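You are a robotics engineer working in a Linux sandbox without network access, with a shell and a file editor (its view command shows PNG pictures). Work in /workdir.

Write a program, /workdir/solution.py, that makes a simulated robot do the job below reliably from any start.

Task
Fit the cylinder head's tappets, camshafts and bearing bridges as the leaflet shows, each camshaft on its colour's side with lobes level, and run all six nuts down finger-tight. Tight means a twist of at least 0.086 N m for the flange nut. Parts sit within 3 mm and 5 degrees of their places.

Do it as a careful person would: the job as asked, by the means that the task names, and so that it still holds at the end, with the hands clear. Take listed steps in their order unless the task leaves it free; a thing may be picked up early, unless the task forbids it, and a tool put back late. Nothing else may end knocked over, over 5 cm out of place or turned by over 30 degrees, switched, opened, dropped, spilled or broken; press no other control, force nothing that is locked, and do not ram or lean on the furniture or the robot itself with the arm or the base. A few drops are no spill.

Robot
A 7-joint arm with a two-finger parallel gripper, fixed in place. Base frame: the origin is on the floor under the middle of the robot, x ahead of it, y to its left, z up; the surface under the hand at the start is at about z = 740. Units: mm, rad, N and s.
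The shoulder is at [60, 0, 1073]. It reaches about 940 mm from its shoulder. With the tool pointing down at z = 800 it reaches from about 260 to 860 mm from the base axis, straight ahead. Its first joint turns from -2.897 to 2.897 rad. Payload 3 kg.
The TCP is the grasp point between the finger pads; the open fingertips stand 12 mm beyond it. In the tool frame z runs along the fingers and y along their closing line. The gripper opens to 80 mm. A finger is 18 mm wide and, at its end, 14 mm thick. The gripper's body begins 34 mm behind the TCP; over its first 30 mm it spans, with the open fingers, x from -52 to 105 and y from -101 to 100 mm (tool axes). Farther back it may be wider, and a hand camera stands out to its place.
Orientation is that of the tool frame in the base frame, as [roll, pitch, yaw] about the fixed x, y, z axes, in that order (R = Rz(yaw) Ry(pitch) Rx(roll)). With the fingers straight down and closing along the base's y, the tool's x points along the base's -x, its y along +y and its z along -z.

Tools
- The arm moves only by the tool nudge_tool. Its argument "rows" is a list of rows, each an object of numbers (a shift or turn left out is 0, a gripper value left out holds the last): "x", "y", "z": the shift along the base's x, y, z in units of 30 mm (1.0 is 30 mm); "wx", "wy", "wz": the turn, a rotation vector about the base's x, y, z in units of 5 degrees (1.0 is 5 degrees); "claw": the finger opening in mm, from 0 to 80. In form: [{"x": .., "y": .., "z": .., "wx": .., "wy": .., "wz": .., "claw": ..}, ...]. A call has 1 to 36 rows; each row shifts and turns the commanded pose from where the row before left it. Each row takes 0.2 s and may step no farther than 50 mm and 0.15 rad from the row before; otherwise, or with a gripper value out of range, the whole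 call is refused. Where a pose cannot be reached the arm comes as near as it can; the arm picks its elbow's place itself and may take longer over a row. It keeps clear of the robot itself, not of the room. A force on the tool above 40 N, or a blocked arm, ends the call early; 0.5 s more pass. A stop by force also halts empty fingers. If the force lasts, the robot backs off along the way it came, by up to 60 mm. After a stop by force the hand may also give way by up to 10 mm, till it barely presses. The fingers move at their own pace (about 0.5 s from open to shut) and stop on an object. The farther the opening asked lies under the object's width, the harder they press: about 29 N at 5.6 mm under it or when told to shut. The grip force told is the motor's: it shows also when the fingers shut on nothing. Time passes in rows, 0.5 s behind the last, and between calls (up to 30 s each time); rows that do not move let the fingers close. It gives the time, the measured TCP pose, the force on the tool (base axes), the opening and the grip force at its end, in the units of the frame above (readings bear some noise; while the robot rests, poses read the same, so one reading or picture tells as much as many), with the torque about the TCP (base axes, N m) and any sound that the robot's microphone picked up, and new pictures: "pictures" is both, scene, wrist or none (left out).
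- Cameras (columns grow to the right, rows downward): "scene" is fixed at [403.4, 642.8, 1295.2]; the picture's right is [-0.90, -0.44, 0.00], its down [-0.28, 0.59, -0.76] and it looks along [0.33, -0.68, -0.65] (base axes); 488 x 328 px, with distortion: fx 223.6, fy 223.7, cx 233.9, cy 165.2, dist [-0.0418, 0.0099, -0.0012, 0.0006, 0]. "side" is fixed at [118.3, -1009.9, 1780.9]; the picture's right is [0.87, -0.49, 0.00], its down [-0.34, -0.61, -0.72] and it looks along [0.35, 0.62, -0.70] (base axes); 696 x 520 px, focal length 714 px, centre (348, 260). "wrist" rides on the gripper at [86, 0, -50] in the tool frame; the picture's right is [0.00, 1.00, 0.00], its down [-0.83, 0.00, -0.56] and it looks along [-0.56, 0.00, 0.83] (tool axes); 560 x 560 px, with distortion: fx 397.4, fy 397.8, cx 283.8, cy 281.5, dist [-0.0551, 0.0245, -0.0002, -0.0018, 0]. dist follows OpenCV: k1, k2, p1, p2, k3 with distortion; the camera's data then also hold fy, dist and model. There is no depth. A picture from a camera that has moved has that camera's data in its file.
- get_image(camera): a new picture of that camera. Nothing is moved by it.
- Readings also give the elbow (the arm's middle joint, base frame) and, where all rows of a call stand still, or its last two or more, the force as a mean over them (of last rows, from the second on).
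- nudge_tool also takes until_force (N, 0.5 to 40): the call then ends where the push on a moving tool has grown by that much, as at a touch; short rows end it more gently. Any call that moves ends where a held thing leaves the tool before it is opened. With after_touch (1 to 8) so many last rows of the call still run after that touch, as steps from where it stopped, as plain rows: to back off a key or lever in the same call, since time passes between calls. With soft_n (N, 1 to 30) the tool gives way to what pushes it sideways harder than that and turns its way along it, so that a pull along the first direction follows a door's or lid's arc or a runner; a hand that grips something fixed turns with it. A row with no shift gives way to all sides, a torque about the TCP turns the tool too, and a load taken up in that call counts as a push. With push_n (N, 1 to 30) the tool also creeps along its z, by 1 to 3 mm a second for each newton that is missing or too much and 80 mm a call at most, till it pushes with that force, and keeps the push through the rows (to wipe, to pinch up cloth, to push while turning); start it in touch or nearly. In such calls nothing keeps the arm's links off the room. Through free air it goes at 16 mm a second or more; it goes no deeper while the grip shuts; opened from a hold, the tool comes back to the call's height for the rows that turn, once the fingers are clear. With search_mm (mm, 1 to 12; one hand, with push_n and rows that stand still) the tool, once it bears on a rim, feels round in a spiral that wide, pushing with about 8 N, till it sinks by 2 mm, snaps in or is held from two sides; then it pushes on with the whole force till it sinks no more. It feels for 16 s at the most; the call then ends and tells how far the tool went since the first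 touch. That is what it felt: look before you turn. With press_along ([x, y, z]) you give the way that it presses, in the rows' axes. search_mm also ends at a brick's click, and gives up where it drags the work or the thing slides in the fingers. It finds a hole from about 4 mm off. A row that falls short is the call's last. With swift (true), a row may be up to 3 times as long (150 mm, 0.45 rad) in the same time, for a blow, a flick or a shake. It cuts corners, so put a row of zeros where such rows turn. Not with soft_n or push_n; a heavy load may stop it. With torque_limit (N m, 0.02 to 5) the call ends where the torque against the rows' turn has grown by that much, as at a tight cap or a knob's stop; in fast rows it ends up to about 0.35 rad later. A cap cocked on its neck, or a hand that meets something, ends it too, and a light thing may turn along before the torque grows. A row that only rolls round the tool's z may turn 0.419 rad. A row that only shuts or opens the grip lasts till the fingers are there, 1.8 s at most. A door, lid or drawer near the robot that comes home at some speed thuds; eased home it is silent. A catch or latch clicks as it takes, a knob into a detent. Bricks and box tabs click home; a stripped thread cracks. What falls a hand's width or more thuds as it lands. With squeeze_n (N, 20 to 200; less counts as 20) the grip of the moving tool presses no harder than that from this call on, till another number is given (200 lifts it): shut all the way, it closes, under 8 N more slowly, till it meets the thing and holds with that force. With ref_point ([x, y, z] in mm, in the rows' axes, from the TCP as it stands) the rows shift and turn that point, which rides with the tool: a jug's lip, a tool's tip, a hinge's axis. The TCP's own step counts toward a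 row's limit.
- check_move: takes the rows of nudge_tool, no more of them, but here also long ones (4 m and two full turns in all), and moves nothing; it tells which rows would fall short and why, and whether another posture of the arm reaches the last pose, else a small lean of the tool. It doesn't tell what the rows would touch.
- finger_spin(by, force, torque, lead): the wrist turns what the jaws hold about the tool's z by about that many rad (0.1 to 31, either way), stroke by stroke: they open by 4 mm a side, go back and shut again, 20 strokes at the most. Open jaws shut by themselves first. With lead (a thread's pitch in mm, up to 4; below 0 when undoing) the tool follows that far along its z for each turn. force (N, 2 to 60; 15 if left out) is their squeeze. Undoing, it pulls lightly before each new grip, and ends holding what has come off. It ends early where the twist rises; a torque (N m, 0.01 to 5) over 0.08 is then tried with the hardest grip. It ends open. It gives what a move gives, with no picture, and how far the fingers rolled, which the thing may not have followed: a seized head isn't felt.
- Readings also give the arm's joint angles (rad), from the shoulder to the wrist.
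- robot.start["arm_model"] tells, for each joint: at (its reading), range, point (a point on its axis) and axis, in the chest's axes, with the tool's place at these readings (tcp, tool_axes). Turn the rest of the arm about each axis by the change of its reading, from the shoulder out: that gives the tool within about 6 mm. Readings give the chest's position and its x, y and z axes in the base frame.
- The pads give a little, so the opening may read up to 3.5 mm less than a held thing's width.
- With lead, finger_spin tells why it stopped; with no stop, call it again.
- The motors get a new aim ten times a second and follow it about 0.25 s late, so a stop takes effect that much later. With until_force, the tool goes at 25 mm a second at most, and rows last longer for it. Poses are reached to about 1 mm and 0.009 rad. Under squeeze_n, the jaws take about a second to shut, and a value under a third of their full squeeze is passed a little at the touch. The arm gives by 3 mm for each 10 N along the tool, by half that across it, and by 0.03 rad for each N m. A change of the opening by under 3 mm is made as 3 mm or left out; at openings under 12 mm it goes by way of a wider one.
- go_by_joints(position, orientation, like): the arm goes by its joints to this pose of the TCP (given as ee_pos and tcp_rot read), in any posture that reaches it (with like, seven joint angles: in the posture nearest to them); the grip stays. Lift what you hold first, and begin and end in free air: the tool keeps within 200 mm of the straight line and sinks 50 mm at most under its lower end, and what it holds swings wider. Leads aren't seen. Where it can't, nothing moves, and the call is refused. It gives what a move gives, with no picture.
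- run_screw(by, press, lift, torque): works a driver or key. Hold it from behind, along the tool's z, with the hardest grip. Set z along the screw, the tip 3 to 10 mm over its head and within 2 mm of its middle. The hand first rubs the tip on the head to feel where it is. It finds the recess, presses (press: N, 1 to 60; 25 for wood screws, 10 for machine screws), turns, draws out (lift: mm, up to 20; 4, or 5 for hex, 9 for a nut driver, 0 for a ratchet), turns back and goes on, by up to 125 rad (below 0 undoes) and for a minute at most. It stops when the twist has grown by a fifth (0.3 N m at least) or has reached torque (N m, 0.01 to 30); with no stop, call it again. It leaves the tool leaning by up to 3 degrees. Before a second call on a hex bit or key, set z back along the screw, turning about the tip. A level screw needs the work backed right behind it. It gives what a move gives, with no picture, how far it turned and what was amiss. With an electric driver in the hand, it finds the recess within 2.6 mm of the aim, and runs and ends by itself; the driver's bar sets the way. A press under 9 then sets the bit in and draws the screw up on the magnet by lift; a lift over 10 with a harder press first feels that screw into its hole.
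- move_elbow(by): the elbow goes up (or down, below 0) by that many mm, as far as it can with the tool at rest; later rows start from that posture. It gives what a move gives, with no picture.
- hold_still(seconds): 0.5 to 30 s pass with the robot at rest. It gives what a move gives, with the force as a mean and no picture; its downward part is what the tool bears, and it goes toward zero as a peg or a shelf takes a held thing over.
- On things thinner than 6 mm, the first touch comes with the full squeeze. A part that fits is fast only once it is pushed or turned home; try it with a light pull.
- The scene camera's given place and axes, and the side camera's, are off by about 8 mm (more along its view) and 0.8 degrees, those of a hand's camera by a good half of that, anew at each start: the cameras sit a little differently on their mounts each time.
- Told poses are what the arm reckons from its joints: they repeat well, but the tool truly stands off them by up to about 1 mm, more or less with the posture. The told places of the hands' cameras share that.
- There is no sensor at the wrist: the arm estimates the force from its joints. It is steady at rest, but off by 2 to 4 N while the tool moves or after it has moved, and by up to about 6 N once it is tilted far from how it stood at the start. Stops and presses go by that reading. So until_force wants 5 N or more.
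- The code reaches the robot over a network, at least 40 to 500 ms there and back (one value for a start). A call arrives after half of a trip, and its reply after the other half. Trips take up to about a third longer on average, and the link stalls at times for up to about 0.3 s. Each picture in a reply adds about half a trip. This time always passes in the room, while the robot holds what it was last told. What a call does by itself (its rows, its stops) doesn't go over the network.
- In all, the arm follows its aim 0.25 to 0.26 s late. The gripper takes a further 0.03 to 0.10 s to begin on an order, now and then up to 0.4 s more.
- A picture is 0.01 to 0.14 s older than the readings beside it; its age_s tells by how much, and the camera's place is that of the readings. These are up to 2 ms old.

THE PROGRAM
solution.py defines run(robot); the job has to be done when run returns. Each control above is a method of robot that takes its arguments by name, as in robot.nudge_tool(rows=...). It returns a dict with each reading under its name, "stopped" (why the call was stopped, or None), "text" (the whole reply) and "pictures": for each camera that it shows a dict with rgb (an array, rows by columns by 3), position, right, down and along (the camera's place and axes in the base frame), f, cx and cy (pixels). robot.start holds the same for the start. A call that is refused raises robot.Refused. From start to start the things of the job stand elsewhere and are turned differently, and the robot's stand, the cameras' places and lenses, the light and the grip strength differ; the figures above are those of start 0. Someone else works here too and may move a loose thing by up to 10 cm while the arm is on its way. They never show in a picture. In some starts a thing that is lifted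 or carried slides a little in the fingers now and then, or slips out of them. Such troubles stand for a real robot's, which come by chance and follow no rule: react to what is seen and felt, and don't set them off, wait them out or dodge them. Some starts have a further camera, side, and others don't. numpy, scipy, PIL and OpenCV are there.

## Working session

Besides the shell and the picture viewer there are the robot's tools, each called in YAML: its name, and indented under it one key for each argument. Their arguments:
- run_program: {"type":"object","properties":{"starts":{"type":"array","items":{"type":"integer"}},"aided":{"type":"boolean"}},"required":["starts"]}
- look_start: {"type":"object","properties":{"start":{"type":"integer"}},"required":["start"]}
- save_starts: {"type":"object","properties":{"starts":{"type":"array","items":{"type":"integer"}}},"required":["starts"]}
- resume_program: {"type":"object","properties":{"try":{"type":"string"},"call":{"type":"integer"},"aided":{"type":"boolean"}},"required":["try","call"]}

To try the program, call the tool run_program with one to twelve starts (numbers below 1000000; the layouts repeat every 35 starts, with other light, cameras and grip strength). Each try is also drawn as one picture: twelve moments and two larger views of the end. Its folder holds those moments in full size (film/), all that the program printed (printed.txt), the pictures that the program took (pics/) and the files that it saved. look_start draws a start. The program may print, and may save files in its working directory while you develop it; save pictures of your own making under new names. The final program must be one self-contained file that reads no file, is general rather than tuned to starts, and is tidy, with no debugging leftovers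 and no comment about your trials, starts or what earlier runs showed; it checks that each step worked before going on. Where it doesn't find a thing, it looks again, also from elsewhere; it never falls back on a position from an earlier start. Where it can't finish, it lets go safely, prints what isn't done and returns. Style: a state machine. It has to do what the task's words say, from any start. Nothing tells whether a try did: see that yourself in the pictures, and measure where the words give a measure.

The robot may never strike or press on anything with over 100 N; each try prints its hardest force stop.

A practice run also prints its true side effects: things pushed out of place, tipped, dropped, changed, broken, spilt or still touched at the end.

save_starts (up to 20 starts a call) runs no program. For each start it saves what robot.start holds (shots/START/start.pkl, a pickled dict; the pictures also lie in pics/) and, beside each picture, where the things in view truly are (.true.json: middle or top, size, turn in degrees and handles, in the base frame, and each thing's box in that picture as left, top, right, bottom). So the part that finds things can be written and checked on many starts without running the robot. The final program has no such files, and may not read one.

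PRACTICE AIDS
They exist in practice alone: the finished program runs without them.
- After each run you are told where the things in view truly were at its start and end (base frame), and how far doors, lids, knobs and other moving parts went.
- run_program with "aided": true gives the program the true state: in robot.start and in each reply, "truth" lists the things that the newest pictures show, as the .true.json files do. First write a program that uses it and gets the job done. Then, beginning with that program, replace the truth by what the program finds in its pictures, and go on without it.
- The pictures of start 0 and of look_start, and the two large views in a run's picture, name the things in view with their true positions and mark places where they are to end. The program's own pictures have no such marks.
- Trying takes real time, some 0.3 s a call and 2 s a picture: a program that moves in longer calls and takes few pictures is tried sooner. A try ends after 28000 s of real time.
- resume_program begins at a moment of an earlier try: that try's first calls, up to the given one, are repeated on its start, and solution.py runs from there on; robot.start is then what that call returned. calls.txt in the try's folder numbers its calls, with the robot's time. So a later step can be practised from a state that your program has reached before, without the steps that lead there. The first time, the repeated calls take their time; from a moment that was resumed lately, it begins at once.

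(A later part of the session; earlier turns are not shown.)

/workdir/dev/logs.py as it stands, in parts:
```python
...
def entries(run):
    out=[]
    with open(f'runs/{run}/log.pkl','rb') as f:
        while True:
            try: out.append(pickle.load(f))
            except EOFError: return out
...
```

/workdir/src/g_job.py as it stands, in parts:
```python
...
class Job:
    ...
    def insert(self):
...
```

```bash
cd /workdir && cat src/d_arm.py src/e_kinds.py
```

```text
# ---------------------------------------------------------------- the arm and the room round it

DOWN = turn(np.pi * Y)


def hand(yaw, pitch=0.0, roll=0.0):
    """The tool pointing down with its camera looking towards yaw. A positive pitch lifts the camera's side."""
    return turn(yaw * Z) @ turn(np.array([roll, pitch, 0])) @ DOWN


def attitude(pose):
    """Yaw, pitch and roll of a tool pose, as `hand` takes them."""
    upright = pose @ DOWN
    quaternion = Rotation.from_matrix(upright[:3, :3]).as_quat()
    yaw = 2 * np.arctan2(quaternion[2], quaternion[3])
    roll, pitch, _ = turn_of(turn(-yaw * Z) @ upright)
    return wrap(yaw), pitch, roll


WRIST_JOINT = skin([Prism(ring(70, corners=12), -60, 0)], 12)


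@cache
def hand_points(opening):
    fingers, body, wrist = hand_shape(opening)
    return np.r_[skin(fingers, 4), skin(body, 8), skin(wrist, 12)]


class Terrain:
    """How high things stand at each place on the bench."""

    CELL = 2.0

    def __init__(self, bodies):
        """`bodies` are the corners of convex bodies."""
        spread = np.concatenate(bodies)[:, :2]
        self.origin = spread.min(0) - 30
        self.heights = np.full(((np.ptp(spread, axis=0) + 60) / self.CELL).astype(int), TABLE, np.float32)
        self.grown = {0: self.heights}
        layers = []
        for corners in bodies:
            levels = np.linspace(corners[:, 2].mean(), corners[:, 2].max(), 6)
            layers += [(top, corners[corners[:, 2] >= bottom]) for bottom, top in zip([0, *levels[1:-1]], levels[1:])]
        for top, corners in sorted(layers, key=lambda layer: layer[0]):
            outline = cv2.convexHull(np.ascontiguousarray(self.cells(corners)[:, ::-1]))
            cv2.fillConvexPoly(self.heights, outline, float(top))

    def cells(self, points):
        cells = np.rint((points[..., :2] - self.origin) / self.CELL).astype(np.int32)
        return np.clip(cells, 0, np.array(self.heights.shape, np.int32) - 1)

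    def height(self, points, berth=0):
        if berth not in self.grown:
            disc = cv2.getStructuringElement(cv2.MORPH_ELLIPSE, (2 * int(berth / self.CELL) + 1,) * 2)
            self.grown[berth] = cv2.dilate(self.heights, disc)
        cells = self.cells(points)
        return self.grown[berth][cells[..., 0], cells[..., 1]]

    def headroom(self, points, berth):
        """How far points could sink before they come onto something that is within `berth` sideways."""
        return (points[:, 2] - self.height(points, berth)).min()

    def in_sight(self, point, eye):
        line = point + np.linspace(0, 1, 150)[1:, None] * (eye - point)
        return self.headroom(line[norm(line - point, axis=1) > 22], 2) > 0


class Arm:
    """Moves the tool between poses and keeps the pose last asked for."""

    LONGEST, SHORTEST = 714, 222

    def __init__(self, robot):
        self.robot, self.reply = robot, robot.start
        self.shoulder = (np.array(robot.start['chest position'])
                         + np.array(robot.start['arm_model']['point'][0]) @ np.array(robot.start['chest axes']))
        self.aim = self.measured()

    def measured(self):
        rotation = Rotation.from_euler('xyz', self.reply['tcp_rot'])
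        return shift(*self.reply['ee_pos']) @ turn(rotation.as_rotvec())

    @property
    def opening(self):
        return self.reply['gripper_width']

    def twist(self, pose):
        """How far the last joint is from the middle of its range at a pose."""
        return wrap(attitude(pose)[0] - heading(at(pose) - self.shoulder) - 45 * DEG)

    def wrist(self, pose):
        """Where the forearm ends at a pose."""
        axis = pose[:3, 2]
        behind = at(pose) - 207 * axis
        return behind + 88 * unit(np.cross(axis, np.cross(self.shoulder - behind, axis)))

    def stretch(self, pose):
        return norm(self.wrist(pose) - self.shoulder)

    def bulk(self, pose, points):
        """The tool's `points` at a pose, with those of the wrist joint."""
        return np.r_[carried(pose, points), self.wrist(pose) + WRIST_JOINT]

    def strain(self, pose):
        """0 at an easy pose, growing towards the arm's limits, and infinite beyond them."""
        stretch, twist = self.stretch(pose), abs(self.twist(pose))
        if not self.SHORTEST < stretch < self.LONGEST or twist > 148 * DEG:
            return np.inf
        return (max(0, stretch - self.LONGEST + 25) / 25 + max(0, self.SHORTEST + 60 - stretch) / 60
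                + max(0, twist / DEG - 120) / 28)

    @staticmethod
    def rows(start, poses, stride, swing):
        rows = []
        for pose in poses:
            way, rotation = at(pose) - at(start), turn_of(pose @ inv(start))
            count = int(max(norm(way) / stride, norm(rotation) / swing)) + 1
            steps = np.r_[way / 30, rotation / (5 * DEG)] / count
            rows += [dict(zip(('x', 'y', 'z', 'wx', 'wy', 'wz'), map(float, steps))) for _ in range(count)]
            start = pose
        return rows

    def reaches(self, poses):
        """Asks the robot whether it can go through these poses."""
        poses = poses[::-(1 + len(poses) // 30)][::-1]
        return not self.robot.check_move(rows=self.rows(self.aim, poses, 4000, 1.5)).get('would fall short')

    def follow(self, poses, stride=45, claw=None, **options):
        """Goes through poses by rows of at most `stride`. Returns whether it came to the last one."""
        rows = self.rows(self.aim, poses, stride, 0.145)
        if claw is not None:
            rows[0]['claw'] = float(claw)
        self.aim = poses[-1]
        for first in range(0, len(rows), 36):
            self.reply = self.robot.nudge_tool(rows=rows[first:first + 36], **options)
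            if self.reply['stopped']:
                break
        there = self.measured()
        if self.reply['stopped'] or not alike(there, self.aim, 6, 0.04):
            self.aim = there
            return False
        return True

    def feel(self, goal, force, stride, enough):
        """Goes straight to a pose, or till it touches something. Returns how far short of the pose it stays.

        A touch farther off than `enough` is tried again, as the arm's estimate of the force may err.
        """
        short = norm(at(goal) - at(self.aim))
        for _ in range(3):
            if self.follow([goal], stride, until_force=force):
                return 0.0
            before, short = short, norm(at(goal) - at(self.aim))
            if short < enough or before - short < 1.5:
                break
        return short

    def rise(self, height, stride=30, **options):
        return self.follow([shift(z=height) @ self.aim], stride, **options)

    def grip(self, opening):
        self.reply = self.robot.nudge_tool(rows=[{'claw': float(opening)}])
        return self.opening

    def press(self, force, **options):
        self.reply = self.robot.nudge_tool(rows=[{'z': 0.0}] * 5, push_n=force, press_along=[0, 0, -1], **options)
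        self.aim = self.measured()

    def spin(self, **options):
        self.reply = self.robot.finger_spin(**options)
        self.aim = self.measured()

    def route(self, goal, terrain, points):
        """A way to a goal on which `points` (in the tool's frame) keep clear of the terrain, or None."""
        def spread(pose):
            out = at(pose) - self.shoulder
            return np.array([norm(out[:2]), heading(out), at(pose)[2], self.twist(pose), *attitude(pose)[1:]])

        def gathered(radius, bearing, z, twist, pitch, roll):
            position = self.shoulder + radius * np.array([np.cos(bearing), np.sin(bearing), 0])
            return shift(*position[:2], z) @ hand(twist + bearing + 45 * DEG, pitch, roll)

        first, last = spread(self.aim), spread(goal)
        change = np.abs(last - first)
        length = norm(at(goal) - at(self.aim)) + 120 * (change[1] + change[3:].sum())
        shares = np.linspace(0, 1, 3 + int(length / 10))[:, None]
        ways = []
        for inward in (0, 70, 150):
            way = first + shares * (last - first)
            way[:, 0] -= inward * np.sin(np.pi * shares[:, 0])
            berths = np.where(np.minimum(shares, 1 - shares)[:, 0] * length < 15, 4, 14)
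            way[:, 2] += [max(0, 12 - terrain.headroom(self.bulk(gathered(*stop), points), berth))
                          for stop, berth in zip(way, berths)]
            slopes = 1.2 * length * np.abs(shares - shares.T)
            way[:, 2] = (ndimage.maximum_filter1d(way[:, 2], 3) - slopes).max(1)
            poses = [gathered(*stop) for stop in way]
            if all(self.SHORTEST - 15 < self.stretch(pose) < self.LONGEST + 4 for pose in poses):
                ways.append((way[:, 2].max() + inward, inward, poses))
                if way[:, 2].max() < max(first[2], last[2]) + 60:
                    break
        return self.thinned(min(ways)[2] + [goal]) if ways else None

    def thinned(self, poses):
        """Leaves out the poses that lie on the straight way between their neighbours."""
        track = np.array([np.r_[at(pose), 100 * pose[:3, 0], 100 * pose[:3, 2]] for pose in [self.aim] + poses])
        kept, start = [], 0
        for end in range(2, len(track)):
            chord, between = track[end] - track[start], track[start + 1:end] - track[start]
            aside = between - np.clip(between @ chord / (chord @ chord + 1e-9), 0, 1)[:, None] * chord
            if norm(aside, axis=1).max() > 3:
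                start = end - 1
                kept.append(poses[start - 1])
        return kept + poses[-1:]


# ---------------------------------------------------------------- how each kind of part is handled

@dataclass(eq=False)
class Grasp:
    """The tool's pose in a part's frame, and its use: to fit the part, to set it aside, to drag it or to push it."""
    tool: np.ndarray
    cost: float
    use: str = 'fit'


@dataclass(eq=False)
class Kind:
    shape: Shape
    rest: float          # height of its origin over the bench as it is laid out
    face: float          # height over its origin of the plane in which it is sought
    width: float         # between the fingers
    play: float          # how much wider the fingers open to take it
    turns: np.ndarray    # yaws that map it onto itself
    yaws: np.ndarray     # yaws at which it is sought
    step: float          # cell size at which it is sought
    score: float         # the least match that counts
    sure: float          # the least share of its edges that a close picture has to show
    peek: float          # height over the grasp from which it is measured
    entry: float         # height over its seat at which it begins to engage
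    drop: float          # height over its seat from which it may be let go
    lodged: float        # height over its seat under which it has surely gone in
    push: float          # the force with which it is put in
    slew: float          # how far its yaw may be off when it has been seen from afar
    sway: tuple          # how far it tends to shift and turn in the fingers, in the tool's axes
    rattle: tuple        # how far it can shift and turn in its seat
    grasps: list

    @property
    def name(self):
        return self.shape.name

    def to_take(self, grasp):
        return 0 if grasp.use == 'push' else self.width + self.play

    def to_leave(self, grasp):
        return 0 if grasp.use == 'push' else self.width + 6


def lean_cost(degrees):
    return abs(degrees) / 12 + (degrees / 25) ** 2


def tappet_kind(colour):
    grasps = [Grasp(shift(z=13) @ hand(0, pitch * DEG), lean_cost(pitch)) for pitch in (0, 10, -10, 19, -19, 27, -27, 35, -35, 45)]
    return Kind(TAPPETS[colour], rest=13, face=13, width=2 * BUCKET[colour], play=12, turns=np.arange(0, 360, 15) * DEG,
                yaws=np.zeros(1), step=1.5, score=1.05, sure=0.4, peek=45, entry=18, drop=9, lodged=13,
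                push=8, slew=0, sway=(2, 0.3, 1.5, 0.01, 0.05, 0), rattle=(0.5, 0.5, 3, 0.02, 0.02, 0), grasps=grasps)


def camshaft_kind(colour):
    grasps = [Grasp(shift(-47.3, 0, 2) @ hand(np.pi, 0, roll * DEG), lean_cost(roll)) for roll in (0, 6, -6, 12, -12, 18, -18)]
    return Kind(CAMSHAFTS[colour], rest=41.7, face=2, width=22, play=16, turns=np.zeros(1),
                yaws=np.arange(0, 360, 4) * DEG, step=2, score=0.55, sure=0.35, peek=75, entry=16, drop=0,
                lodged=2.5, push=10, slew=0.02, sway=(2, 0.3, 1.5, 0.15, 0.05, 0.01), rattle=(2, 0.5, 1.5, 0.08, 0.01, 0.003), grasps=grasps)


def bridge_kind():
    grasps = [Grasp(shift(0, y, 7) @ hand(np.pi / 2, pitch * DEG), lean_cost(pitch) + abs(y) / 15,
                    'fit' if abs(y) < 35 else 'drag')
              for y in (0, -15, 15, -30, -50, -62, -72) for pitch in (0, 12, -12, 22, -22, 32, -32, 44)]
    grasps += [Grasp(shift(0, -100, 6) @ hand(yaw, pitch * DEG), lean_cost(pitch) + 6, 'push')
               for yaw in (0, np.pi) for pitch in (0, -22, -30)]
    return Kind(BRIDGE, rest=11, face=11, width=18, play=14, turns=np.array([0, np.pi]),
                yaws=np.arange(0, 180, 3) * DEG, step=2, score=1.1, sure=0.45, peek=50, entry=31.5, drop=0,
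                lodged=12, push=8, slew=0.03, sway=(2, 0.3, 1.5, 0.005, 0.006, 0.01), rattle=(0.7, 0.7, 2, 0.01, 0.01, 0.005), grasps=grasps)


def nut_kind():
    grasps = [Grasp(shift(z=8.5) @ hand(skew * DEG, pitch * DEG) @ shift(z=-0.06 * abs(pitch)),
                    lean_cost(pitch) + abs(skew) / 15, 'aside' if pitch or skew else 'fit')
              for skew in (0, 10, -10, 20, -20, 30) for pitch in (0, 12, -12, 22, -22, 31, -31, 44)]
    return Kind(NUT, rest=6, face=4, width=13, play=12, turns=np.arange(0, 360, 60) * DEG,
                yaws=np.arange(0, 60, 12) * DEG, step=1.2, score=1.0, sure=0.35, peek=40, entry=9.5, drop=5,
                lodged=8.8, push=6, slew=0.3, sway=(1, 0.3, 1, 0.005, 0.03, 0.01), rattle=(0.5, 0.5, 3, 0, 0, 0.3), grasps=grasps)


TAPPET_KINDS = {colour: tappet_kind(colour) for colour in SIDES}
CAMSHAFT_KINDS = {colour: camshaft_kind(colour) for colour in SIDES}
BRIDGE_KIND, NUT_KIND = bridge_kind(), nut_kind()
KINDS = [*CAMSHAFT_KINDS.values(), BRIDGE_KIND, *TAPPET_KINDS.values(), NUT_KIND]


@dataclass(eq=False)
class Part:
    """A loose part where it was last seen."""
    kind: Kind
    pose: np.ndarray
    score: float = 0.0
    misses: int = 0
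    measured: bool = False


@dataclass(eq=False)
class Seat:
    """Where a part belongs, in the head's frame, and in which step of the leaflet."""
    step: int
    kind: Kind
    pose: np.ndarray
    filled: bool = False
    failures: int = 0


def leaflet_seats():
    seats = [Seat(step, TAPPET_KINDS[colour], shift(x, SIDES[colour], -5))
             for step, colour in ((2, 'blue'), (3, 'red')) for x in BORES]
    seats += [Seat(4, CAMSHAFT_KINDS[colour], shift(0, y, WALL_TOP)) for colour, y in SIDES.items()]
    seats += [Seat(5, BRIDGE_KIND, shift(x, 0, WALL_TOP + 11)) for x in WALLS]
    return seats + [Seat(6, NUT_KIND, shift(x, y, WALL_TOP + 28)) for x in (0, -100, 100) for y in STUDS]


@dataclass(eq=False)
class Move:
    """A part's way from where it lies to its seat, or to a better place on the bench if there is no seat."""
    cost: float
    part: Part
    grasp: Grasp
    pick: np.ndarray     # the tool's pose at the grasp
    place: np.ndarray    # the tool's pose at the end
    seat: Seat = None
    held: np.ndarray = field(init=False)    # the part's pose in the tool's frame
    goal: np.ndarray = field(init=False)    # the part's pose at the end
    bias: np.ndarray = field(init=False)    # from where the tool is to where it is told to be

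    def __post_init__(self):
        self.held = inv(self.grasp.tool)
        self.goal = self.place @ self.held
```

```bash
cd /workdir && cat src/f_bench.py
```

```text
# ---------------------------------------------------------------- what is known of the bench, and planning on it

class Bench:
    """The head, the parts and the other things as they were last seen."""

    FRONT = -175    # how far in front of the head's middle parts may be put

    def __init__(self, arm, head):
        self.arm, self.head = arm, head
        self.seats = leaflet_seats()
        self.loose, self.others, self.racks = [], [], {}
        self.shunned = []    # tool poses at which something has gone wrong

    @property
    def level(self):
        return at(self.head)[2] - 100

    def wanted(self, kind):
        return sum(seat.kind is kind and not seat.filled for seat in self.seats)

    def next_seats(self):
        """The empty seats of the first step of the leaflet that isn't done."""
        empty = [seat for seat in self.seats if not seat.filled]
        return [seat for seat in empty if seat.step == empty[0].step]

    def candidates(self, kind):
        parts = [part for part in self.loose if part.kind is kind and part.misses < 4]
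        return sorted(parts, key=lambda part: 0.1 * part.misses - part.score)[:self.wanted(kind)]

    def fitted(self, but=None):
        """The head with what is in it, as (shape, pose) pairs."""
        return [(HEAD, self.head)] + [(seat.kind.shape, self.head @ seat.pose)
                                      for seat in self.seats if seat.filled and seat is not but]

    def terrain(self, but=None, near=None):
        placed = self.fitted() + [(part.kind.shape, part.pose) for part in self.loose if part is not but]
        if near is not None:
            placed = placed[:1] + [(shape, pose) for shape, pose in placed[1:] if norm(at(pose) - near) < shape.radius + 280]
        racks = [body for pose in self.racks.values() for body in corners_of(RACK, pose)]
        return Terrain(self.others + racks + [body for shape, pose in placed for body in corners_of(shape.solids, pose)])

    def update(self, views, centre, half):
        """Replaces what was known of the loose parts in a square by what the pictures show there."""
        blinds = [carried(self.head, HEAD_BULK)]
        found, gone = [], []
        fixed = Terrain([body for body in self.others if body[:, 2].max() > self.level + 60] + blinds)
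        for kind in (kind for kind in KINDS if self.wanted(kind)):
            plan = Plan(views, (*centre[:2], self.level + kind.rest + kind.face), half, kind.step, blinds)
            gone += [part for part in self.loose if part.kind is kind and plan.covers(at(part.pose), kind.shape.radius / 2)]
            for score, pose in plan.seek(kind.shape, shift(z=self.level + kind.rest), kind.yaws, self.wanted(kind) + 4):
                if score > kind.score and fixed.height(at(pose)) < self.level + 5:
                    found.append(Part(kind, pose, score))
        self.loose = [part for part in self.loose if part not in gone]
        for part in sorted(found, key=lambda part: -part.score - part.kind.shape.radius / 60):
            if not any(overlap(part, other) for other in self.loose):
                part.misses = sum(old.misses for old in gone if norm(at(old.pose) - at(part.pose)) < 6)
                self.loose.append(part)
        self.refine(views, [part for part in self.loose if part in found])

    def refine(self, views, parts):
        for part in parts:
            kind = part.kind
            part.pose[2, 3] = self.level + kind.rest
            part.pose = fit(kind.shape, part.pose, views, (3, 3, 0, 0, 0, kind.slew), (4, 3, 2, 2), self.fitted())[0]
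        self.racks.update({kind: part.pose for kind in CAMSHAFT_KINDS.values() for part in self.candidates(kind)})

    def effort(self, tool, terrain, opening):
        """What speaks against a tool pose: the arm's strain and the nearness of things. Infinite if it won't do."""
        strain = self.arm.strain(tool)
        if strain == np.inf:
            return strain
        points = self.arm.bulk(tool, hand_points(opening))
        fines = ((0, np.inf), (2, 4), (4, 2), (6, 1), (10, 0.4))
        strain += 3 * sum(alike(tool, other, 25, 12 * DEG) for other in self.shunned)
        return strain + next((fine for berth, fine in fines if terrain.headroom(points, berth) < 0.5), 0)

    def holds(self, kind, pose, grasp, terrain, opening):
        """The (effort, tool pose) pairs of a grasp on a part, one for each of its like poses that will do."""
        tools = [pose @ turn(angle * Z) @ grasp.tool for angle in kind.turns]
        holds = [(self.effort(tool, terrain, opening), tool) for tool in tools]
        return [hold for hold in holds if hold[0] < np.inf]

    def easiest(self, holds, near):
        twist = self.arm.twist(near)
        return min(((effort + 0.2 * abs(self.arm.twist(tool) - twist), tool) for effort, tool in holds),
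                   key=lambda hold: hold[0], default=(np.inf, None))

    def pick(self, part, grasp, terrain):
        effort, tool = self.easiest(self.holds(part.kind, part.pose, grasp, terrain, part.kind.to_take(grasp)), self.arm.aim)
        return effort + grasp.cost + 0.5 * (part.misses + (not part.measured)), tool

    def direct_move(self, parts, seats):
        """The easiest move that brings one of the parts straight to one of the seats, or None."""
        round_head = self.terrain(near=at(self.head))

        @cache
        def placings(seat, grasp):
            raised = shift(z=seat.kind.drop) @ self.head @ seat.pose
            return self.holds(seat.kind, raised, grasp, round_head, seat.kind.to_leave(grasp))

        best, least = None, np.inf
        for part in parts:
            terrain = self.terrain(but=part, near=at(part.pose))
            for grasp in part.kind.grasps:
                if grasp.use != 'fit' or grasp.cost >= least:
                    continue
                cost, pick = self.pick(part, grasp, terrain)
                for order, seat in enumerate(seats):
                    if seat.kind is part.kind and cost < least:
                        effort, place = self.easiest(placings(seat, grasp), pick)
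                        total = cost + 0.5 * effort + 0.3 * order
                        if total < least:
                            best, least = Move(total, part, grasp, pick, shift(z=-seat.kind.drop) @ place, seat), total
        return best

    def easy_at(self, kind, pose, terrain):
        """Whether a part at a pose can well be taken upright."""
        upright = kind.grasps[0]
        return any(effort < 1.5 for effort, _ in self.holds(kind, pose, upright, terrain, kind.to_take(upright)))

    def set_aside(self, part, grasp, pick, terrain):
        """The tool's pose that puts a part down at the nearest clear and easy place, or None."""
        kind = part.kind
        spots = carried(self.head, [(x, y, kind.rest - 100) for x in range(-420, 421, 35) for y in range(self.FRONT, 106, 35)])
        for spot in spots[np.argsort(norm(spots - at(part.pose), axis=1))]:
            pose = flat(*spot, heading(part.pose[:, 0]))
            if (terrain.height(carried(pose, kind.shape.skin), 14).max() < TABLE + 1
                    and self.easy_at(kind, pose, terrain)):
                effort, place = self.easiest(self.holds(kind, pose, grasp, terrain, kind.to_leave(grasp)), pick)
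                if effort < 2:
                    return place
        return None

    def slid(self, part, grasp, pick, terrain):
        """The tool's pose that drags or pushes a part along the bench till it can be taken by its middle, or None."""
        kind = part.kind
        outwards = unit((at(pick) - at(part.pose)) * [1, 1, 0])
        body = carried(part.pose, kind.shape.skin)
        for slant in (180,) if grasp.use == 'push' else (0, 25, -25, 50, -50, 80, -80):
            way = carried(turn(slant * DEG * Z), outwards)
            for length in range(10, 170, 10):
                step = shift(*way * length)
                if (terrain.height(body + way * length).max() > TABLE + 1
                        or at(inv(self.head) @ step @ part.pose)[1] < self.FRONT
                        or self.effort(step @ pick, terrain, kind.to_leave(grasp)) == np.inf):
                    break
                if self.easy_at(kind, step @ part.pose, terrain):
                    return step @ pick
        return None

    def move_aside(self, part):
        """The easiest move that brings a part to where it can be taken upright, or None."""
        terrain = self.terrain(but=part)
        if part.kind in CAMSHAFT_KINDS.values() or self.easy_at(part.kind, part.pose, terrain):
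            return None
        picks = [(*self.pick(part, grasp, terrain), grasp) for grasp in part.kind.grasps]
        for cost, pick, grasp in sorted(picks, key=lambda pick: pick[0]):
            if cost < np.inf:
                place = (self.slid if grasp.use in ('drag', 'push') else self.set_aside)(part, grasp, pick, terrain)
                if place is not None:
                    return Move(cost + 5, part, grasp, pick, place)
        return None

    def rescue(self):
        """A move that brings a bridge out from where the sprockets are going to overhang it, or None."""
        shafts = [(seat.kind.shape, self.head @ seat.pose) for seat in self.seats if seat.kind in CAMSHAFT_KINDS.values()]
        later = Terrain([body for shape, pose in self.fitted() + shafts for body in corners_of(shape.solids, pose)])
        for part in self.candidates(BRIDGE_KIND):
            if all(self.pick(part, grasp, later)[0] > 6 for grasp in BRIDGE_KIND.grasps if grasp.use == 'fit'):
                if move := self.move_aside(part):
                    return move
        return None

    def best_move(self, seats):
        """The easiest move that fills one of the seats, or else prepares for that; None if there is none."""
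        kinds = dict.fromkeys(seat.kind for seat in seats)
        if seats[0].kind in CAMSHAFT_KINDS.values() and (move := self.rescue()):
            return move
        parts = [part for kind in kinds for part in self.candidates(kind)]
        moves = [self.direct_move(parts, seats)]
        if moves[0] is None or moves[0].cost > 7:
            moves += [self.move_aside(part) for part in parts]
        return min(filter(None, moves), key=lambda move: move.cost, default=None)

    def viewpoints(self, target, distance, pitches, twist, lowest, aside):
        """Tool poses from which the hand camera sees a target, best first: near the given twist and first pitch."""
        terrain, options = self.terrain(), []
        for yaw in np.arange(0, 360, 15) * DEG:
            for order, pitch in enumerate(pitches):
                camera = hand(yaw, pitch * DEG) @ MOUNT
                eye = target + aside * camera[:3, 0] - distance * unit(camera[:3, 2] - 0.07 * camera[:3, 1])
                tool = shift(*(eye - at(camera))) @ hand(yaw, pitch * DEG)
                points = self.arm.bulk(tool, hand_points(80))
                if terrain.headroom(points, 14) > 15 and points[:, 2].min() > lowest:
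                    cost = (self.arm.strain(tool) + 0.5 * order + 0.8 * abs(self.arm.twist(tool) - twist)
                            + 3 * (not terrain.in_sight(target, eye)))
                    options.append((cost, len(options), tool))
        return [tool for cost, _, tool in sorted(options) if cost < np.inf]


def overlap(part, other):
    """Whether two parts would take the same place."""
    def within(a, b):
        below = carried(inv(b.pose), (at(a.pose) - 100 * Z)[None])
        return b.kind.shape.hides(below, carried(inv(b.pose), at(a.pose) + 200 * Z), 5)[0]

    return within(part, other) or within(other, part)
```

```bash
cd /workdir && cat src/g_job.py
```

```text
# ---------------------------------------------------------------- the job

class State(Enum):
    FIND_HEAD = auto()
    CALIBRATE = auto()
    SURVEY = auto()
    CHOOSE = auto()
    APPROACH = auto()
    LOOK_AGAIN = auto()
    GRASP = auto()
    SLIDE = auto()
    CARRY = auto()
    SET_DOWN = auto()
    ALIGN = auto()
    INSERT = auto()
    FASTEN = auto()
    VERIFY = auto()
    INSPECT = auto()
    WITHDRAW = auto()
    DONE = auto()


ABOVE_ALL = TABLE + 305    # the hand stays higher than this until it has seen what stands on the bench
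TORQUE = 0.14
SURVEYED = ((300, 80), (260, -130), (100, 270), (-120, 270), (-260, 110), (-320, -100))


class Job:
    """The state machine. Each state has a method of its name, which returns the next state."""

    def __init__(self, robot):
        self.robot, self.arm = robot, Arm(robot)
        self.correction = np.eye(4)
        self.bench = self.move = self.missed_at = None
        self.head_views = []
        self.searches = 0

    def run(self):
        state = State.FIND_HEAD
        while state is not State.DONE:
            note('==', state.name)  #dev
            state = getattr(self, state.name.lower())()

    # ------------------------------------------------------------ seeing and moving

    def look(self):
        return View(self.robot.get_image(camera='wrist')['pictures']['wrist'], self.arm.opening, self.correction)

    def travel(self, goal, opening=None, then=()):
        """Takes the hand, and what it holds, to a pose from which it can go on through the poses `then`."""
        points = hand_points(round(max(self.arm.opening, opening or 0)))
        if self.holds():
            points = np.r_[points, carried(self.move.held, self.move.part.kind.shape.skin)]
        way = self.arm.route(goal, self.bench.terrain(), points)
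        if way is None or not self.arm.reaches(way + list(then)):
            note('no way', way is None, at(goal), np.array(attitude(goal)) / DEG, self.arm.stretch(goal), self.arm.twist(goal), self.arm.reply['joint angles'])  #dev
            return False
        return self.arm.follow(way, 30 if self.holds() else 45, claw=opening)

    def look_at(self, target, distance, pitches, twist=None, lowest=0.0, aside=0.0):
        """A list with one picture of a target, or an empty one if the arm can't get there."""
        twist = self.arm.twist(self.arm.aim) if twist is None else twist * DEG
        for tool in self.bench.viewpoints(target, distance, pitches, twist, lowest, aside)[:12:2]:
            if self.travel(tool, 80):
                return [self.look()]
        return []

    def holds(self):
        return self.arm.reply['gripper_force'] > 5 and self.arm.opening > 9

    def measure_held(self, view):
        """Finds how the part sits in the fingers. Returns whether the picture shows it there."""
        move, kind = self.move, self.move.part.kind
        starts = twists(x=(0, -3, 3), z=(0, -3, 3, 7), pitch=(0, -7, 7, -14, 14))
        pose, quality = best_fit(kind.shape, view.tool @ move.held, [view], kind.sway, starts, pivot=view.tool)
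        note('held', kind.name, f'q{quality:.2f}', six(inv(view.tool) @ pose @ move.grasp.tool), 'w', self.arm.opening)  #dev
        keep('held', view, [(kind.shape, pose)], prior=view.tool @ move.held)  #dev
        if quality > kind.sure:
            move.held = inv(view.tool) @ pose
        return quality > kind.sure

    def head_in(self, view, covers):
        """The head's pose as a picture shows it. This takes out the arm's error in its present posture."""
        head = self.bench.head
        pose, quality = fit(HEAD, head, [view], (1, 1, 0.7, 0, 0, 0.002), CLOSING_IN, covers + self.bench.fitted()[1:])
        note('head', f'q{quality:.2f}', six(inv(head) @ pose))  #dev
        return pose if quality > 0.3 and alike(pose, head, 3.5, 0.02) else head

    def let_go(self):
        move = self.move
        self.arm.grip(move.part.kind.to_leave(move.grasp))
        self.arm.rise(move.part.kind.peek, 15)

    def missed(self, place):
        self.missed_at = place
        return State.LOOK_AGAIN

    # ------------------------------------------------------------ finding the things

    def find_head(self):
        def sighting(view, centre=(200, 0, DECK), half=750, step=4):
            found = Plan([view], centre, half, step).seek(HEAD, shift(z=DECK), np.arange(0, 360, 6) * DEG, 1)
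            return found[0] if found else (0, shift(500, 0, DECK))

        def guesses():
            views = [View(picture, self.arm.opening if camera == 'wrist' else None)
                     for camera, picture in self.robot.start['pictures'].items()]
            yield from sorted(map(sighting, views), key=lambda found: -found[0])
            for bearing in (0, 45, 90, -45, -90):
                for view in self.look_at(carried(turn(bearing * DEG * Z), (560, 0, DECK)), 450, (26, 18, 10), 0, ABOVE_ALL):
                    yield sighting(view)

        for score, guess in guesses():
            self.bench = Bench(self.arm, guess)
            for view in self.look_at(at(guess), 380, (30, 22, 14), -120, ABOVE_ALL) if score > 0.4 else ():
                note('guess', score, at(guess))  #dev
                score, self.bench.head = sighting(view, at(guess), 260, 3)
                note('seen', score, at(self.bench.head))  #dev
                if score > 0.6:
                    return State.CALIBRATE
        print('The cylinder head was not found: nothing is fitted.')
        return State.DONE

    def calibrate(self):
        head = self.bench.head
        for twist, aside, pitches in ((-130, 95, (30, 22, 14)), (-70, -95, (14, 22, 30)), (0, 0, (34, 26, 18)),
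                                      (70, 95, (14, 22, 30)), (130, -95, (30, 22, 14))):
            self.head_views += self.look_at(at(head), 325, pitches, twist, ABOVE_ALL, aside)
        if len(self.head_views) < 3:
            return State.WITHDRAW
        self.bench.head, self.correction = calibrate(reconcile(head, self.head_views), [], self.head_views, CLOSING_IN)
        note('cal', six(self.bench.head), six(self.correction))  #dev
        return State.SURVEY

    def survey(self):
        bench, first = self.bench, not self.searches
        pitches = (32, 24, 16, 8) if first else (16, 24, 8, 32)
        twist = None if first else 100 * np.cos(2 * self.searches)
        views = [view for x, y in SURVEYED for view in self.look_at(
            carried(bench.head, (x, y, -90)), 430, pitches, twist, ABOVE_ALL * first)]
        self.searches += 1
        if first:
            bench.others = corners_of(other_things(self.head_views + views, bench.head), bench.head)
        bench.update(views, at(bench.head), 540)
        if first:
            marks = [(kind.shape, part.pose) for kind in TAPPET_KINDS.values() for part in bench.candidates(kind)]
            bench.head, self.correction = calibrate(bench.head, marks, self.head_views + views, (6, 5, 4, 3, 3, 2, 2, 2, 1.5))
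            note('cal', six(bench.head), six(self.correction))  #dev
            bench.refine(views, bench.loose)
            for view in self.head_views: keep('cal', view, [(HEAD, bench.head)])  #dev
        for view in views: keep('survey', view, [(p.kind.shape, p.pose) for p in bench.loose], head=bench.head, others=bench.others)  #dev
        inventory(bench)  #dev
        return State.CHOOSE

    def look_again(self):
        spot = np.r_[self.missed_at[:2], self.bench.level + 15]
        twist = self.arm.twist(self.arm.aim) / DEG
        views = self.look_at(spot, 300, (32, 24, 16, 8))
        views += self.look_at(spot, 300, (14, 22, 6), twist - np.copysign(100, twist))
        self.bench.update(views, spot, 260)
        for view in views: keep('again', view, [(p.kind.shape, p.pose) for p in self.bench.loose], head=self.bench.head)  #dev
        inventory(self.bench)  #dev
        return State.CHOOSE

    # ------------------------------------------------------------ taking a part

    def choose(self):
        seats = self.bench.next_seats()
        if not seats or seats[0].step > LAST_STEP:  #dev
            return State.INSPECT  #dev
        if not seats:
            return State.INSPECT
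        if min(seat.failures for seat in seats) > 3:
            return State.WITHDRAW
        self.move = self.bench.best_move(seats)
        if self.move is None:
            return State.SURVEY if self.searches < 4 else State.WITHDRAW
        m = self.move; note('move', m.part.kind.name, at(inv(self.bench.head) @ m.part.pose), m.grasp.use, f'c{m.cost:.1f}', np.array(attitude(m.pick)) / DEG, '->', at(m.seat.pose) if m.seat else 'aside', np.array(attitude(inv(self.bench.head) @ m.place)) / DEG)  #dev
        return State.APPROACH

    def approach(self):
        move, bench = self.move, self.bench
        part, kind = move.part, move.part.kind
        if not self.travel(shift(z=kind.peek) @ move.pick, kind.to_take(move.grasp), [move.pick]):
            bench.shunned.append(move.pick)
            part.misses += 0.25
            return State.CHOOSE
        view = self.look()
        starts = twists(x=(0, -3, 3), y=(0, -3, 3), yaw=(0, 20, -20) if kind is NUT_KIND else (0,))
        freedom = (3, 3, 0.7, 0.04 * (kind in CAMSHAFT_KINDS.values()), 0, kind.slew)
        pose, quality = best_fit(kind.shape, part.pose, [view], freedom, starts, bench.fitted())
        note('peek', f'q{quality:.2f}', six(inv(part.pose) @ pose))  #dev
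        keep('peek', view, [(kind.shape, pose)], prior=part.pose)  #dev
        if quality < kind.sure:
            part.misses += 1
            return self.missed(at(part.pose))
        as_planned = part.measured or alike(pose, part.pose, 3, 4 * DEG)
        move.pick = pose @ inv(part.pose) @ move.pick
        part.pose, part.measured = pose, True
        return State.GRASP if as_planned else State.CHOOSE

    def grasp(self):
        move, arm = self.move, self.arm
        part, kind = move.part, move.part.kind
        over = shift(z=kind.peek) @ move.pick
        arm.follow([over])
        short = arm.feel(move.pick, 8, 5, 2.5)
        note('down', short, six(inv(move.pick) @ arm.measured()))  #dev
        if short < 2.5:
            if move.grasp.use == 'push':
                return State.SLIDE
            arm.grip(0)
            note('grip', arm.opening, arm.reply['gripper_force'])  #dev
            if abs(arm.opening - kind.width) < 2.5:
                self.bench.loose.remove(part)
                move.held = shift(*at(inv(arm.measured()) @ move.pick) * (1, 0, 1)) @ move.held
                return State.SLIDE if move.grasp.use == 'drag' else State.CARRY
            arm.grip(kind.to_take(move.grasp))
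        arm.follow([over], 15)
        self.bench.shunned.append(move.pick)
        part.misses += 1
        return self.missed(at(part.pose))

    def slide(self):
        move = self.move
        self.arm.feel(move.place, 12, 5, 10)
        middle = at(self.arm.aim @ move.held)
        if move.grasp.use == 'push':
            self.arm.follow([shift(*4 * unit(at(move.pick) - at(move.place))) @ self.arm.aim])
        self.let_go()
        return self.missed(middle)

    def carry(self):
        move, arm, kind = self.move, self.arm, self.move.part.kind
        arm.rise(kind.peek - 15, 10)
        if self.holds():
            self.measure_held(self.look())
            goal = move.goal @ inv(move.held)
            height = kind.entry + 7 if move.seat else 20
            if self.travel(shift(z=height) @ goal, then=[goal]):
                return State.ALIGN if move.seat else State.SET_DOWN
        if not self.holds():
            note('LOST', arm.reply['stopped'], at(arm.aim))  #dev
            return self.missed(at(arm.aim))
        self.bench.shunned.append(move.place)
        return self.put_back()

    def put_back(self):
        move = self.move
        move.seat, move.goal = None, move.pick @ inv(move.grasp.tool)
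        self.travel(shift(z=20) @ move.goal @ inv(move.held))
        return State.SET_DOWN

    def set_down(self):
        move = self.move
        self.measure_held(self.look())
        place = move.goal @ inv(move.held)
        self.arm.follow([shift(z=20) @ place], 15)
        self.arm.feel(shift(z=-2) @ place, 6, 2, 5)
        move.part.pose, move.part.measured = move.goal, False
        self.bench.loose.append(move.part)
        self.let_go()
        return State.CHOOSE

    # ------------------------------------------------------------ fitting it

    def align(self):
        move, arm, kind = self.move, self.arm, self.move.part.kind
        for _ in range(4):
            view = self.look()
            if not self.holds():
                return self.missed(at(arm.aim))
            self.measure_held(view)
            head = self.head_in(view, [(kind.shape, view.tool @ move.held)])
            move.place = head @ inv(self.bench.head) @ move.goal @ inv(move.held)
            wanted = shift(z=kind.entry + 7) @ move.place
            error = wanted @ inv(view.tool)
            aside = norm((carried(error, at(view.tool @ move.held)) - at(view.tool @ move.held))[:2])
            note('align', six(inv(view.tool) @ wanted), aside)  #dev
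            keep('align', view, [(HEAD, head), (kind.shape, view.tool @ move.held)], head=self.bench.head)  #dev
            move.bias = arm.aim @ inv(view.tool)
            if aside < 0.6 and norm(turn_of(error)) < 0.012:
                break
            arm.follow([move.bias @ wanted], 10)
        return State.INSERT

    def insert(self):
        move, arm, kind = self.move, self.arm, self.move.part.kind
        end = kind.drop if kind.drop else -2
        short = arm.feel(shift(z=end) @ move.bias @ move.place, kind.push, 2, 4.5)
        gap = at(arm.measured())[2] - at(move.place)[2]
        note('insert', short, 'gap', gap, six(inv(move.place) @ arm.measured()), arm.reply['force'], arm.reply['stopped'])  #dev
        keep('in', self.look(), [])  #dev
        if gap > kind.lodged and self.holds():
            arm.press(8, search_mm=3)
            gap = at(arm.measured())[2] - at(move.place)[2]
            note('search', 'gap', gap, six(inv(move.place) @ arm.measured()), arm.reply['stopped'])  #dev
        if gap > kind.lodged and self.holds():
            move.seat.failures += 1
            arm.follow([shift(z=kind.entry + 7) @ move.place], 10)
            return State.ALIGN if move.seat.failures % 3 else self.put_back()
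        if kind is NUT_KIND and self.holds():
            return State.FASTEN
        self.let_go()
        return State.VERIFY

    def fasten(self):
        arm = self.arm
        for _ in range(4):
            arm.spin(by=31, force=20, torque=TORQUE, lead=1.25)
            note('spin', 'gap', at(arm.measured())[2] - at(self.move.place)[2], six(inv(self.move.place) @ arm.measured())[:22], arm.reply['text'].split('chest axes')[1].split('\n', 1)[1].replace('\n', ' '), arm.reply['joint angles'])  #dev
            keep('spun', self.look(), [])  #dev
            if arm.reply['stopped']:
                break
        arm.rise(NUT_KIND.peek, 15)
        return State.VERIFY

    def verify(self):
        seat, kind = self.move.seat, self.move.part.kind
        view = self.look()
        seated = self.head_in(view, [(kind.shape, self.bench.head @ seat.pose)]) @ inv(self.bench.head) @ self.move.goal
        starts = twists(z=(0, 3, 6), yaw=(0, 20, -20) if kind is NUT_KIND else (0,))
        pose, quality = best_fit(kind.shape, seated, [view], kind.rattle, starts, self.bench.fitted())
        note('verify', f'q{quality:.2f}', six(inv(seated) @ pose))  #dev
        keep('verify', view, [(kind.shape, pose, self.bench.fitted())], prior=seated)  #dev
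        seat.filled = True
        return State.CHOOSE

    def inspect(self):
        for twist in (-60, 60):
            for view in self.look_at(at(self.bench.head), 270, (16, 24, 8), twist):
                keep('inspect', view, self.bench.fitted(), head=self.bench.head)  #dev
        return State.WITHDRAW

    def withdraw(self):
        self.arm.rise(max(0.0, ABOVE_ALL + 30 - at(self.arm.aim)[2]))
        for seat in self.bench.seats:
            if not seat.filled:
                print(f'Not done: the {seat.kind.name} at {at(seat.pose)[:2]} mm from the middle of the head.')
        return State.DONE


def run(robot):
    watch(robot)  #dev
    Job(robot).run()
```

```bash
cd /workdir && ls dev runs runs/010_start35 shots | head -120 && cat n dev/logs.py dev/v.py dev/core.py
```

```text
dev:
base0.py
collect.py
core.py
fithead.py
fitnut.py
fitparts.py
handview.py
heads0.pkl
hooks.py
lay.pkl
log67.pkl
logs.py
mont.py
ortho.py
par13.pkl
t_cal.py
t_cal2.py
t_det.py
t_det2.py
t_hand.py
t_head.py
t_lay.py
t_leaf.py
t_lens.py
t_plan.py
t_stuck.py
t_x.py
t_z.py
tri.py
v.py
vis0.py

runs:
003_start13
004_start13
005_start13
006_start13
007_start13
008_start0
008_start10
008_start19
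008_start31
009_start0
009_start13
010_start35
010_start49
010_start63
010_start65

runs/010_start35:
calls.txt
film
film.png
log.pkl
notes.txt
pics
printed.txt
solution.py

shots:
0
1
10
11
12
13
14
15
16
17
18
19
2
20
21
22
23
24
25
26
27
28
29
3
30
31
32
33
34
4
5
6
7
8
9
#!/bin/bash
# n run from to : notes between robot times
awk -v a=${2:-0} -v b=${3:-99999} '$1>=a && $1<=b' /workdir/runs/$1/notes.txt | grep -v '==' | sed 's/the force on the tool changed.*/TOUCH/; s/  */ /g; s/\[ /[/g' | cut -c1-${4:-170}
from core import *
SH={s.name:s for s in [HEAD,BRIDGE,NUT,*TAPPETS.values(),*CAMSHAFTS.values()]}
def entries(run):
    out=[]
    with open(f'runs/{run}/log.pkl','rb') as f:
        while True:
            try: out.append(pickle.load(f))
            except EOFError: return out
def view_of(e):
    rgb=cv2.imdecode(np.frombuffer(e['jpg'],np.uint8),1)[...,::-1].copy(); T=e['told']
    v=View(dict(rgb=rgb,f=e['focal'][0],fy=e['focal'][1],cx=e['centre'][0],cy=e['centre'][1],dist=e['lens'],position=at(T),right=T[:3,0],down=T[:3,1],along=T[:3,2]),e['opening'],inv(T)@e['camera'])
    return v
def items_of(e): return [(SH[n],p) for n,p in e['items']]
from logs import *
# v.py [-s scale] [-c cols] [-z half] [-n] run:idx,idx ...
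a=sys.argv[1:]; sc=0.8; nc=4; zoom=None; draw=True; ims=[]
while a[0][0]=='-':
    o=a.pop(0)
    if o=='-n': draw=False
    elif o=='-s': sc=float(a.pop(0))
    elif o=='-c': nc=int(a.pop(0))
    elif o=='-z': zoom=float(a.pop(0))
for spec in a:
    run,idx=spec.split(':'); E=entries(run)
    for i in ([k for k,e in enumerate(E) if e['tag']==idx] if idx.isalpha() else map(int,idx.split(','))):
        e=E[i]; v=view_of(e); it=items_of(e)
        im=crop(v,it,at(it[-1][1]) if it else at(v.tool),zoom,560,draw=draw) if zoom else overlay(v,it if draw else [],gamma=0.75)
        ims.append(label(cv2.resize(im,None,fx=sc,fy=sc,interpolation=cv2.INTER_AREA),f'{run} {i} {e["tag"]} {e["t"]:.0f}'))
mont(ims,min(nc,len(ims)))
import glob as _g, os as _o
_d=_o.path.dirname(_o.path.abspath(__file__))+'/../src/'
for _f in sorted(_g.glob(_d+'[a-y]_*.py')): exec(compile(open(_f).read(),_f,'exec'))
import pickle, time, json, sys
np.set_printoptions(precision=2,suppress=True,linewidth=200)
def overlay(view,items,s=1.0,gamma=1.0,rot=True):
    im=cv2.resize(np.ascontiguousarray(view.rgb[...,::-1]),None,fx=s,fy=s,interpolation=cv2.INTER_CUBIC)
    if gamma!=1: im=(255*(im/255.)**gamma).astype(np.uint8)
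    for it in items:
        shape,pose=it[:2]; covers=it[2] if len(it)>2 else ()
        e=traced_in(pose,shape.edges(carried(inv(pose),at(view.camera))))[:,0]; e=e[view.shows(e,covers)]
        for p in view.project(e)[0]: cv2.circle(im,tuple(int(v) for v in np.round(((p+.5)*s-.5)*16)),12,(0,255,0),-1,cv2.LINE_AA,4)
    return cv2.rotate(im,cv2.ROTATE_180) if rot else im
def label(im,t): 
    im=np.ascontiguousarray(im); cv2.putText(im,str(t),(3,15),0,0.5,(0,255,255),1); return im
def mont(ims,nc,out='pics/a.png',scale=1.0):
    ims=[cv2.resize(i,None,fx=scale,fy=scale,interpolation=cv2.INTER_CUBIC if scale>1 else cv2.INTER_AREA) for i in ims]
    while len(ims)%nc: ims.append(np.zeros_like(ims[0]))
    cv2.imwrite(out,np.vstack([np.hstack(ims[r*nc:(r+1)*nc]) for r in range(len(ims)//nc)]))
def xyyaw(p): return np.r_[at(p),heading(p[:,0])/DEG]
def crop(view,items,P,half,size=300,gamma=0.7,draw=True):
    c=view.project(np.array(P,float))[0]; S=size/2/half; M=np.array([[-S,0,size/2+S*c[0]],[0,-S,size/2+S*c[1]]])
    im=cv2.warpAffine(np.ascontiguousarray(view.rgb[...,::-1]),M,(size,size),flags=cv2.INTER_CUBIC); im=(255*(im/255.)**gamma).astype(np.uint8)
    for it in items if draw else []:
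        shape,pose=it[:2]; covers=it[2] if len(it)>2 else ()
        e=traced_in(pose,shape.edges(carried(inv(pose),at(view.camera))))[:,0]; e=e[view.shows(e,covers)]
        for p in view.project(e)[0]: cv2.circle(im,tuple(int(v) for v in np.round((M[:,:2]@p+M[:,2])*16)),14,(0,255,0),-1,cv2.LINE_AA,4)
    return im
```

```bash
cd /workdir && cat dev/t_plan.py && ./n 010_start65 0 2000 200 | tail -40
```

```text
from core import *
H,TR=pickle.load(open('dev/lay.pkl','rb'))
class R: pass
def build(s):
    r=R(); r.start=pickle.load(open(f'shots/{s}/start.pkl','rb')); arm=Arm(r)
    yaw=heading(H[s][:,0]); loc=carried(turn(-yaw*Z),at(H[s])); loc[:2]=np.round(loc[:2]/25)*25; loc[2]=840; head=flat(*carried(turn(yaw*Z),loc),yaw)
    b=Bench(arm,head)
    for t in TR[s]:
        n=t['name']; k=TAPPET_KINDS['blue' if 'wide' in n else 'red'] if 'tappet' in n else CAMSHAFT_KINDS[n.split()[0]] if 'cam' in n else BRIDGE_KIND if 'bridge' in n else NUT_KIND
        p=flat(*t['centre'][:2],740+k.rest,t['yaw']*DEG)@shift(12 if 'cam' in n else 0); b.loose.append(Part(k,p))
        if 'cam' in n: b.racks[k]=p
    return b
if __name__=='__main__':
  for s in map(int,sys.argv[1:]):
    b=build(s); out=[]; t=time.time()
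    for it in range(30):
        op=[x for x in b.seats if not x.filled]
        if not op: break
        seats=[x for x in op if x.step==op[0].step]; parts=[p for p in b.loose if any(p.kind is x.kind for x in seats)]
        m=b.best_move(seats) if parts else None
        if m is None:
            if parts: out.append(f'STUCK {parts[0].kind.name} {[carried(inv(b.head),at(p.pose))[:2].round() for p in parts]}')
            for x in seats: x.filled=True
            b.loose=[p for p in b.loose if p not in parts]; continue
        a=np.array(attitude(m.pick))/DEG
        if m.cost>10: out.append(f"{m.part.kind.name}{carried(inv(b.head),at(m.part.pose))[:2].round()} c{m.cost:.1f} p{a[1]:.0f} r{a[2]:.0f} y{at(m.grasp.tool)[1]:.0f} "+('' if m.seat else 'ASIDE '+m.grasp.use))
        if m.seat: m.seat.filled=True; b.loose.remove(m.part)
        else: m.part.pose=m.place@m.held
        b.arm.aim=m.place
    if out: print(s,round(time.time()-t),'; '.join(out)[:420],flush=True)
388 # 118 held
394 held bridge q0.63 [1.2 0.2 1.7][0. -0.2 -0.2] w 18.00
394 # 119 held
394 head q0.39 [0. -0.3 -0.2][0. 0. 0.]
394 align [1.4 0.6 3. ][0.1 0.1 -0.2] 1.57
394 # 120 align
396 held bridge q0.67 [1.2 0.2 1.7][0. -0.3 -0.2] w 18.00
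396 # 121 held
396 head q0.40 [0. -0.1 -0.1][0. 0. 0.]
396 align [-0.1 -0.2 -0.3][0.1 0.2 -0.1] 0.26
396 # 122 align
401 insert 0.00 gap 0.07 [0.4 0. -0.1][-0.2 -0.3 -0.5] [-1.3, -0.1, 5.0] None
401 # 123 in
404 head q0.51 [0. -0.1 -0.2][0. 0. 0.]
404 verify q0.76 [-0.6 -0.3 1. ][-0.5 -0.1 0.3]
404 # 124 verify
419 # 125 survey
419 # 126 survey
419 # 127 survey
419 # 128 survey
419 # 129 survey
419 # 130 survey
419 have bridge 1 [-141. -81.]1.49 [110. -291.]1.17
419 have nut 6 [101. -169.]1.48 [156. -188.]1.44 [280. -116.]1.40 [206. -68.]1.36 [348. -106.]1.32 [250. -172.]1.30
440 # 131 survey
440 # 132 survey
440 # 133 survey
440 # 134 survey
440 # 135 survey
440 # 136 survey
440 have bridge 1 [-141. -81.]1.49 [-364. -242.]1.11
440 have nut 6 [100. -168.]1.47 [155. -188.]1.46 [280. -116.]1.41 [206. -69.]1.37 [348. -106.]1.33 [250. -171.]1.32
465 # 137 survey
465 # 138 survey
465 # 139 survey
465 # 140 survey
465 # 141 survey
465 # 142 survey
465 have bridge 1 [-141. -81.]1.49
465 have nut 6 [279. -116.]1.37 [348. -106.]1.33 [206. -69.]1.29 [107. -167.]1.26 [154. -188.]1.26 [250. -172.]1.20
```

```bash
cd /workdir && python3 dev/v.py -s 0.7 -c 3 010_start65:survey >/dev/null; python3 - <<'E'
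import sys; sys.path.insert(0,'dev')
from logs import *
E=entries('010_start65'); print([(i,e['tag']) for i,e in enumerate(E) if e['tag']=='survey'])
E
python3 dev/v.py -s 0.8 -c 3 010_start65:125,128,129,130,135,136
```

```text
[(5, 'survey'), (6, 'survey'), (7, 'survey'), (8, 'survey'), (9, 'survey'), (10, 'survey'), (125, 'survey'), (126, 'survey'), (127, 'survey'), (128, 'survey'), (129, 'survey'), (130, 'survey'), (131, 'survey'), (132, 'survey'), (133, 'survey'), (134, 'survey'), (135, 'survey'), (136, 'survey'), (137, 'survey'), (138, 'survey'), (139, 'survey'), (140, 'survey'), (141, 'survey'), (142, 'survey')]
```

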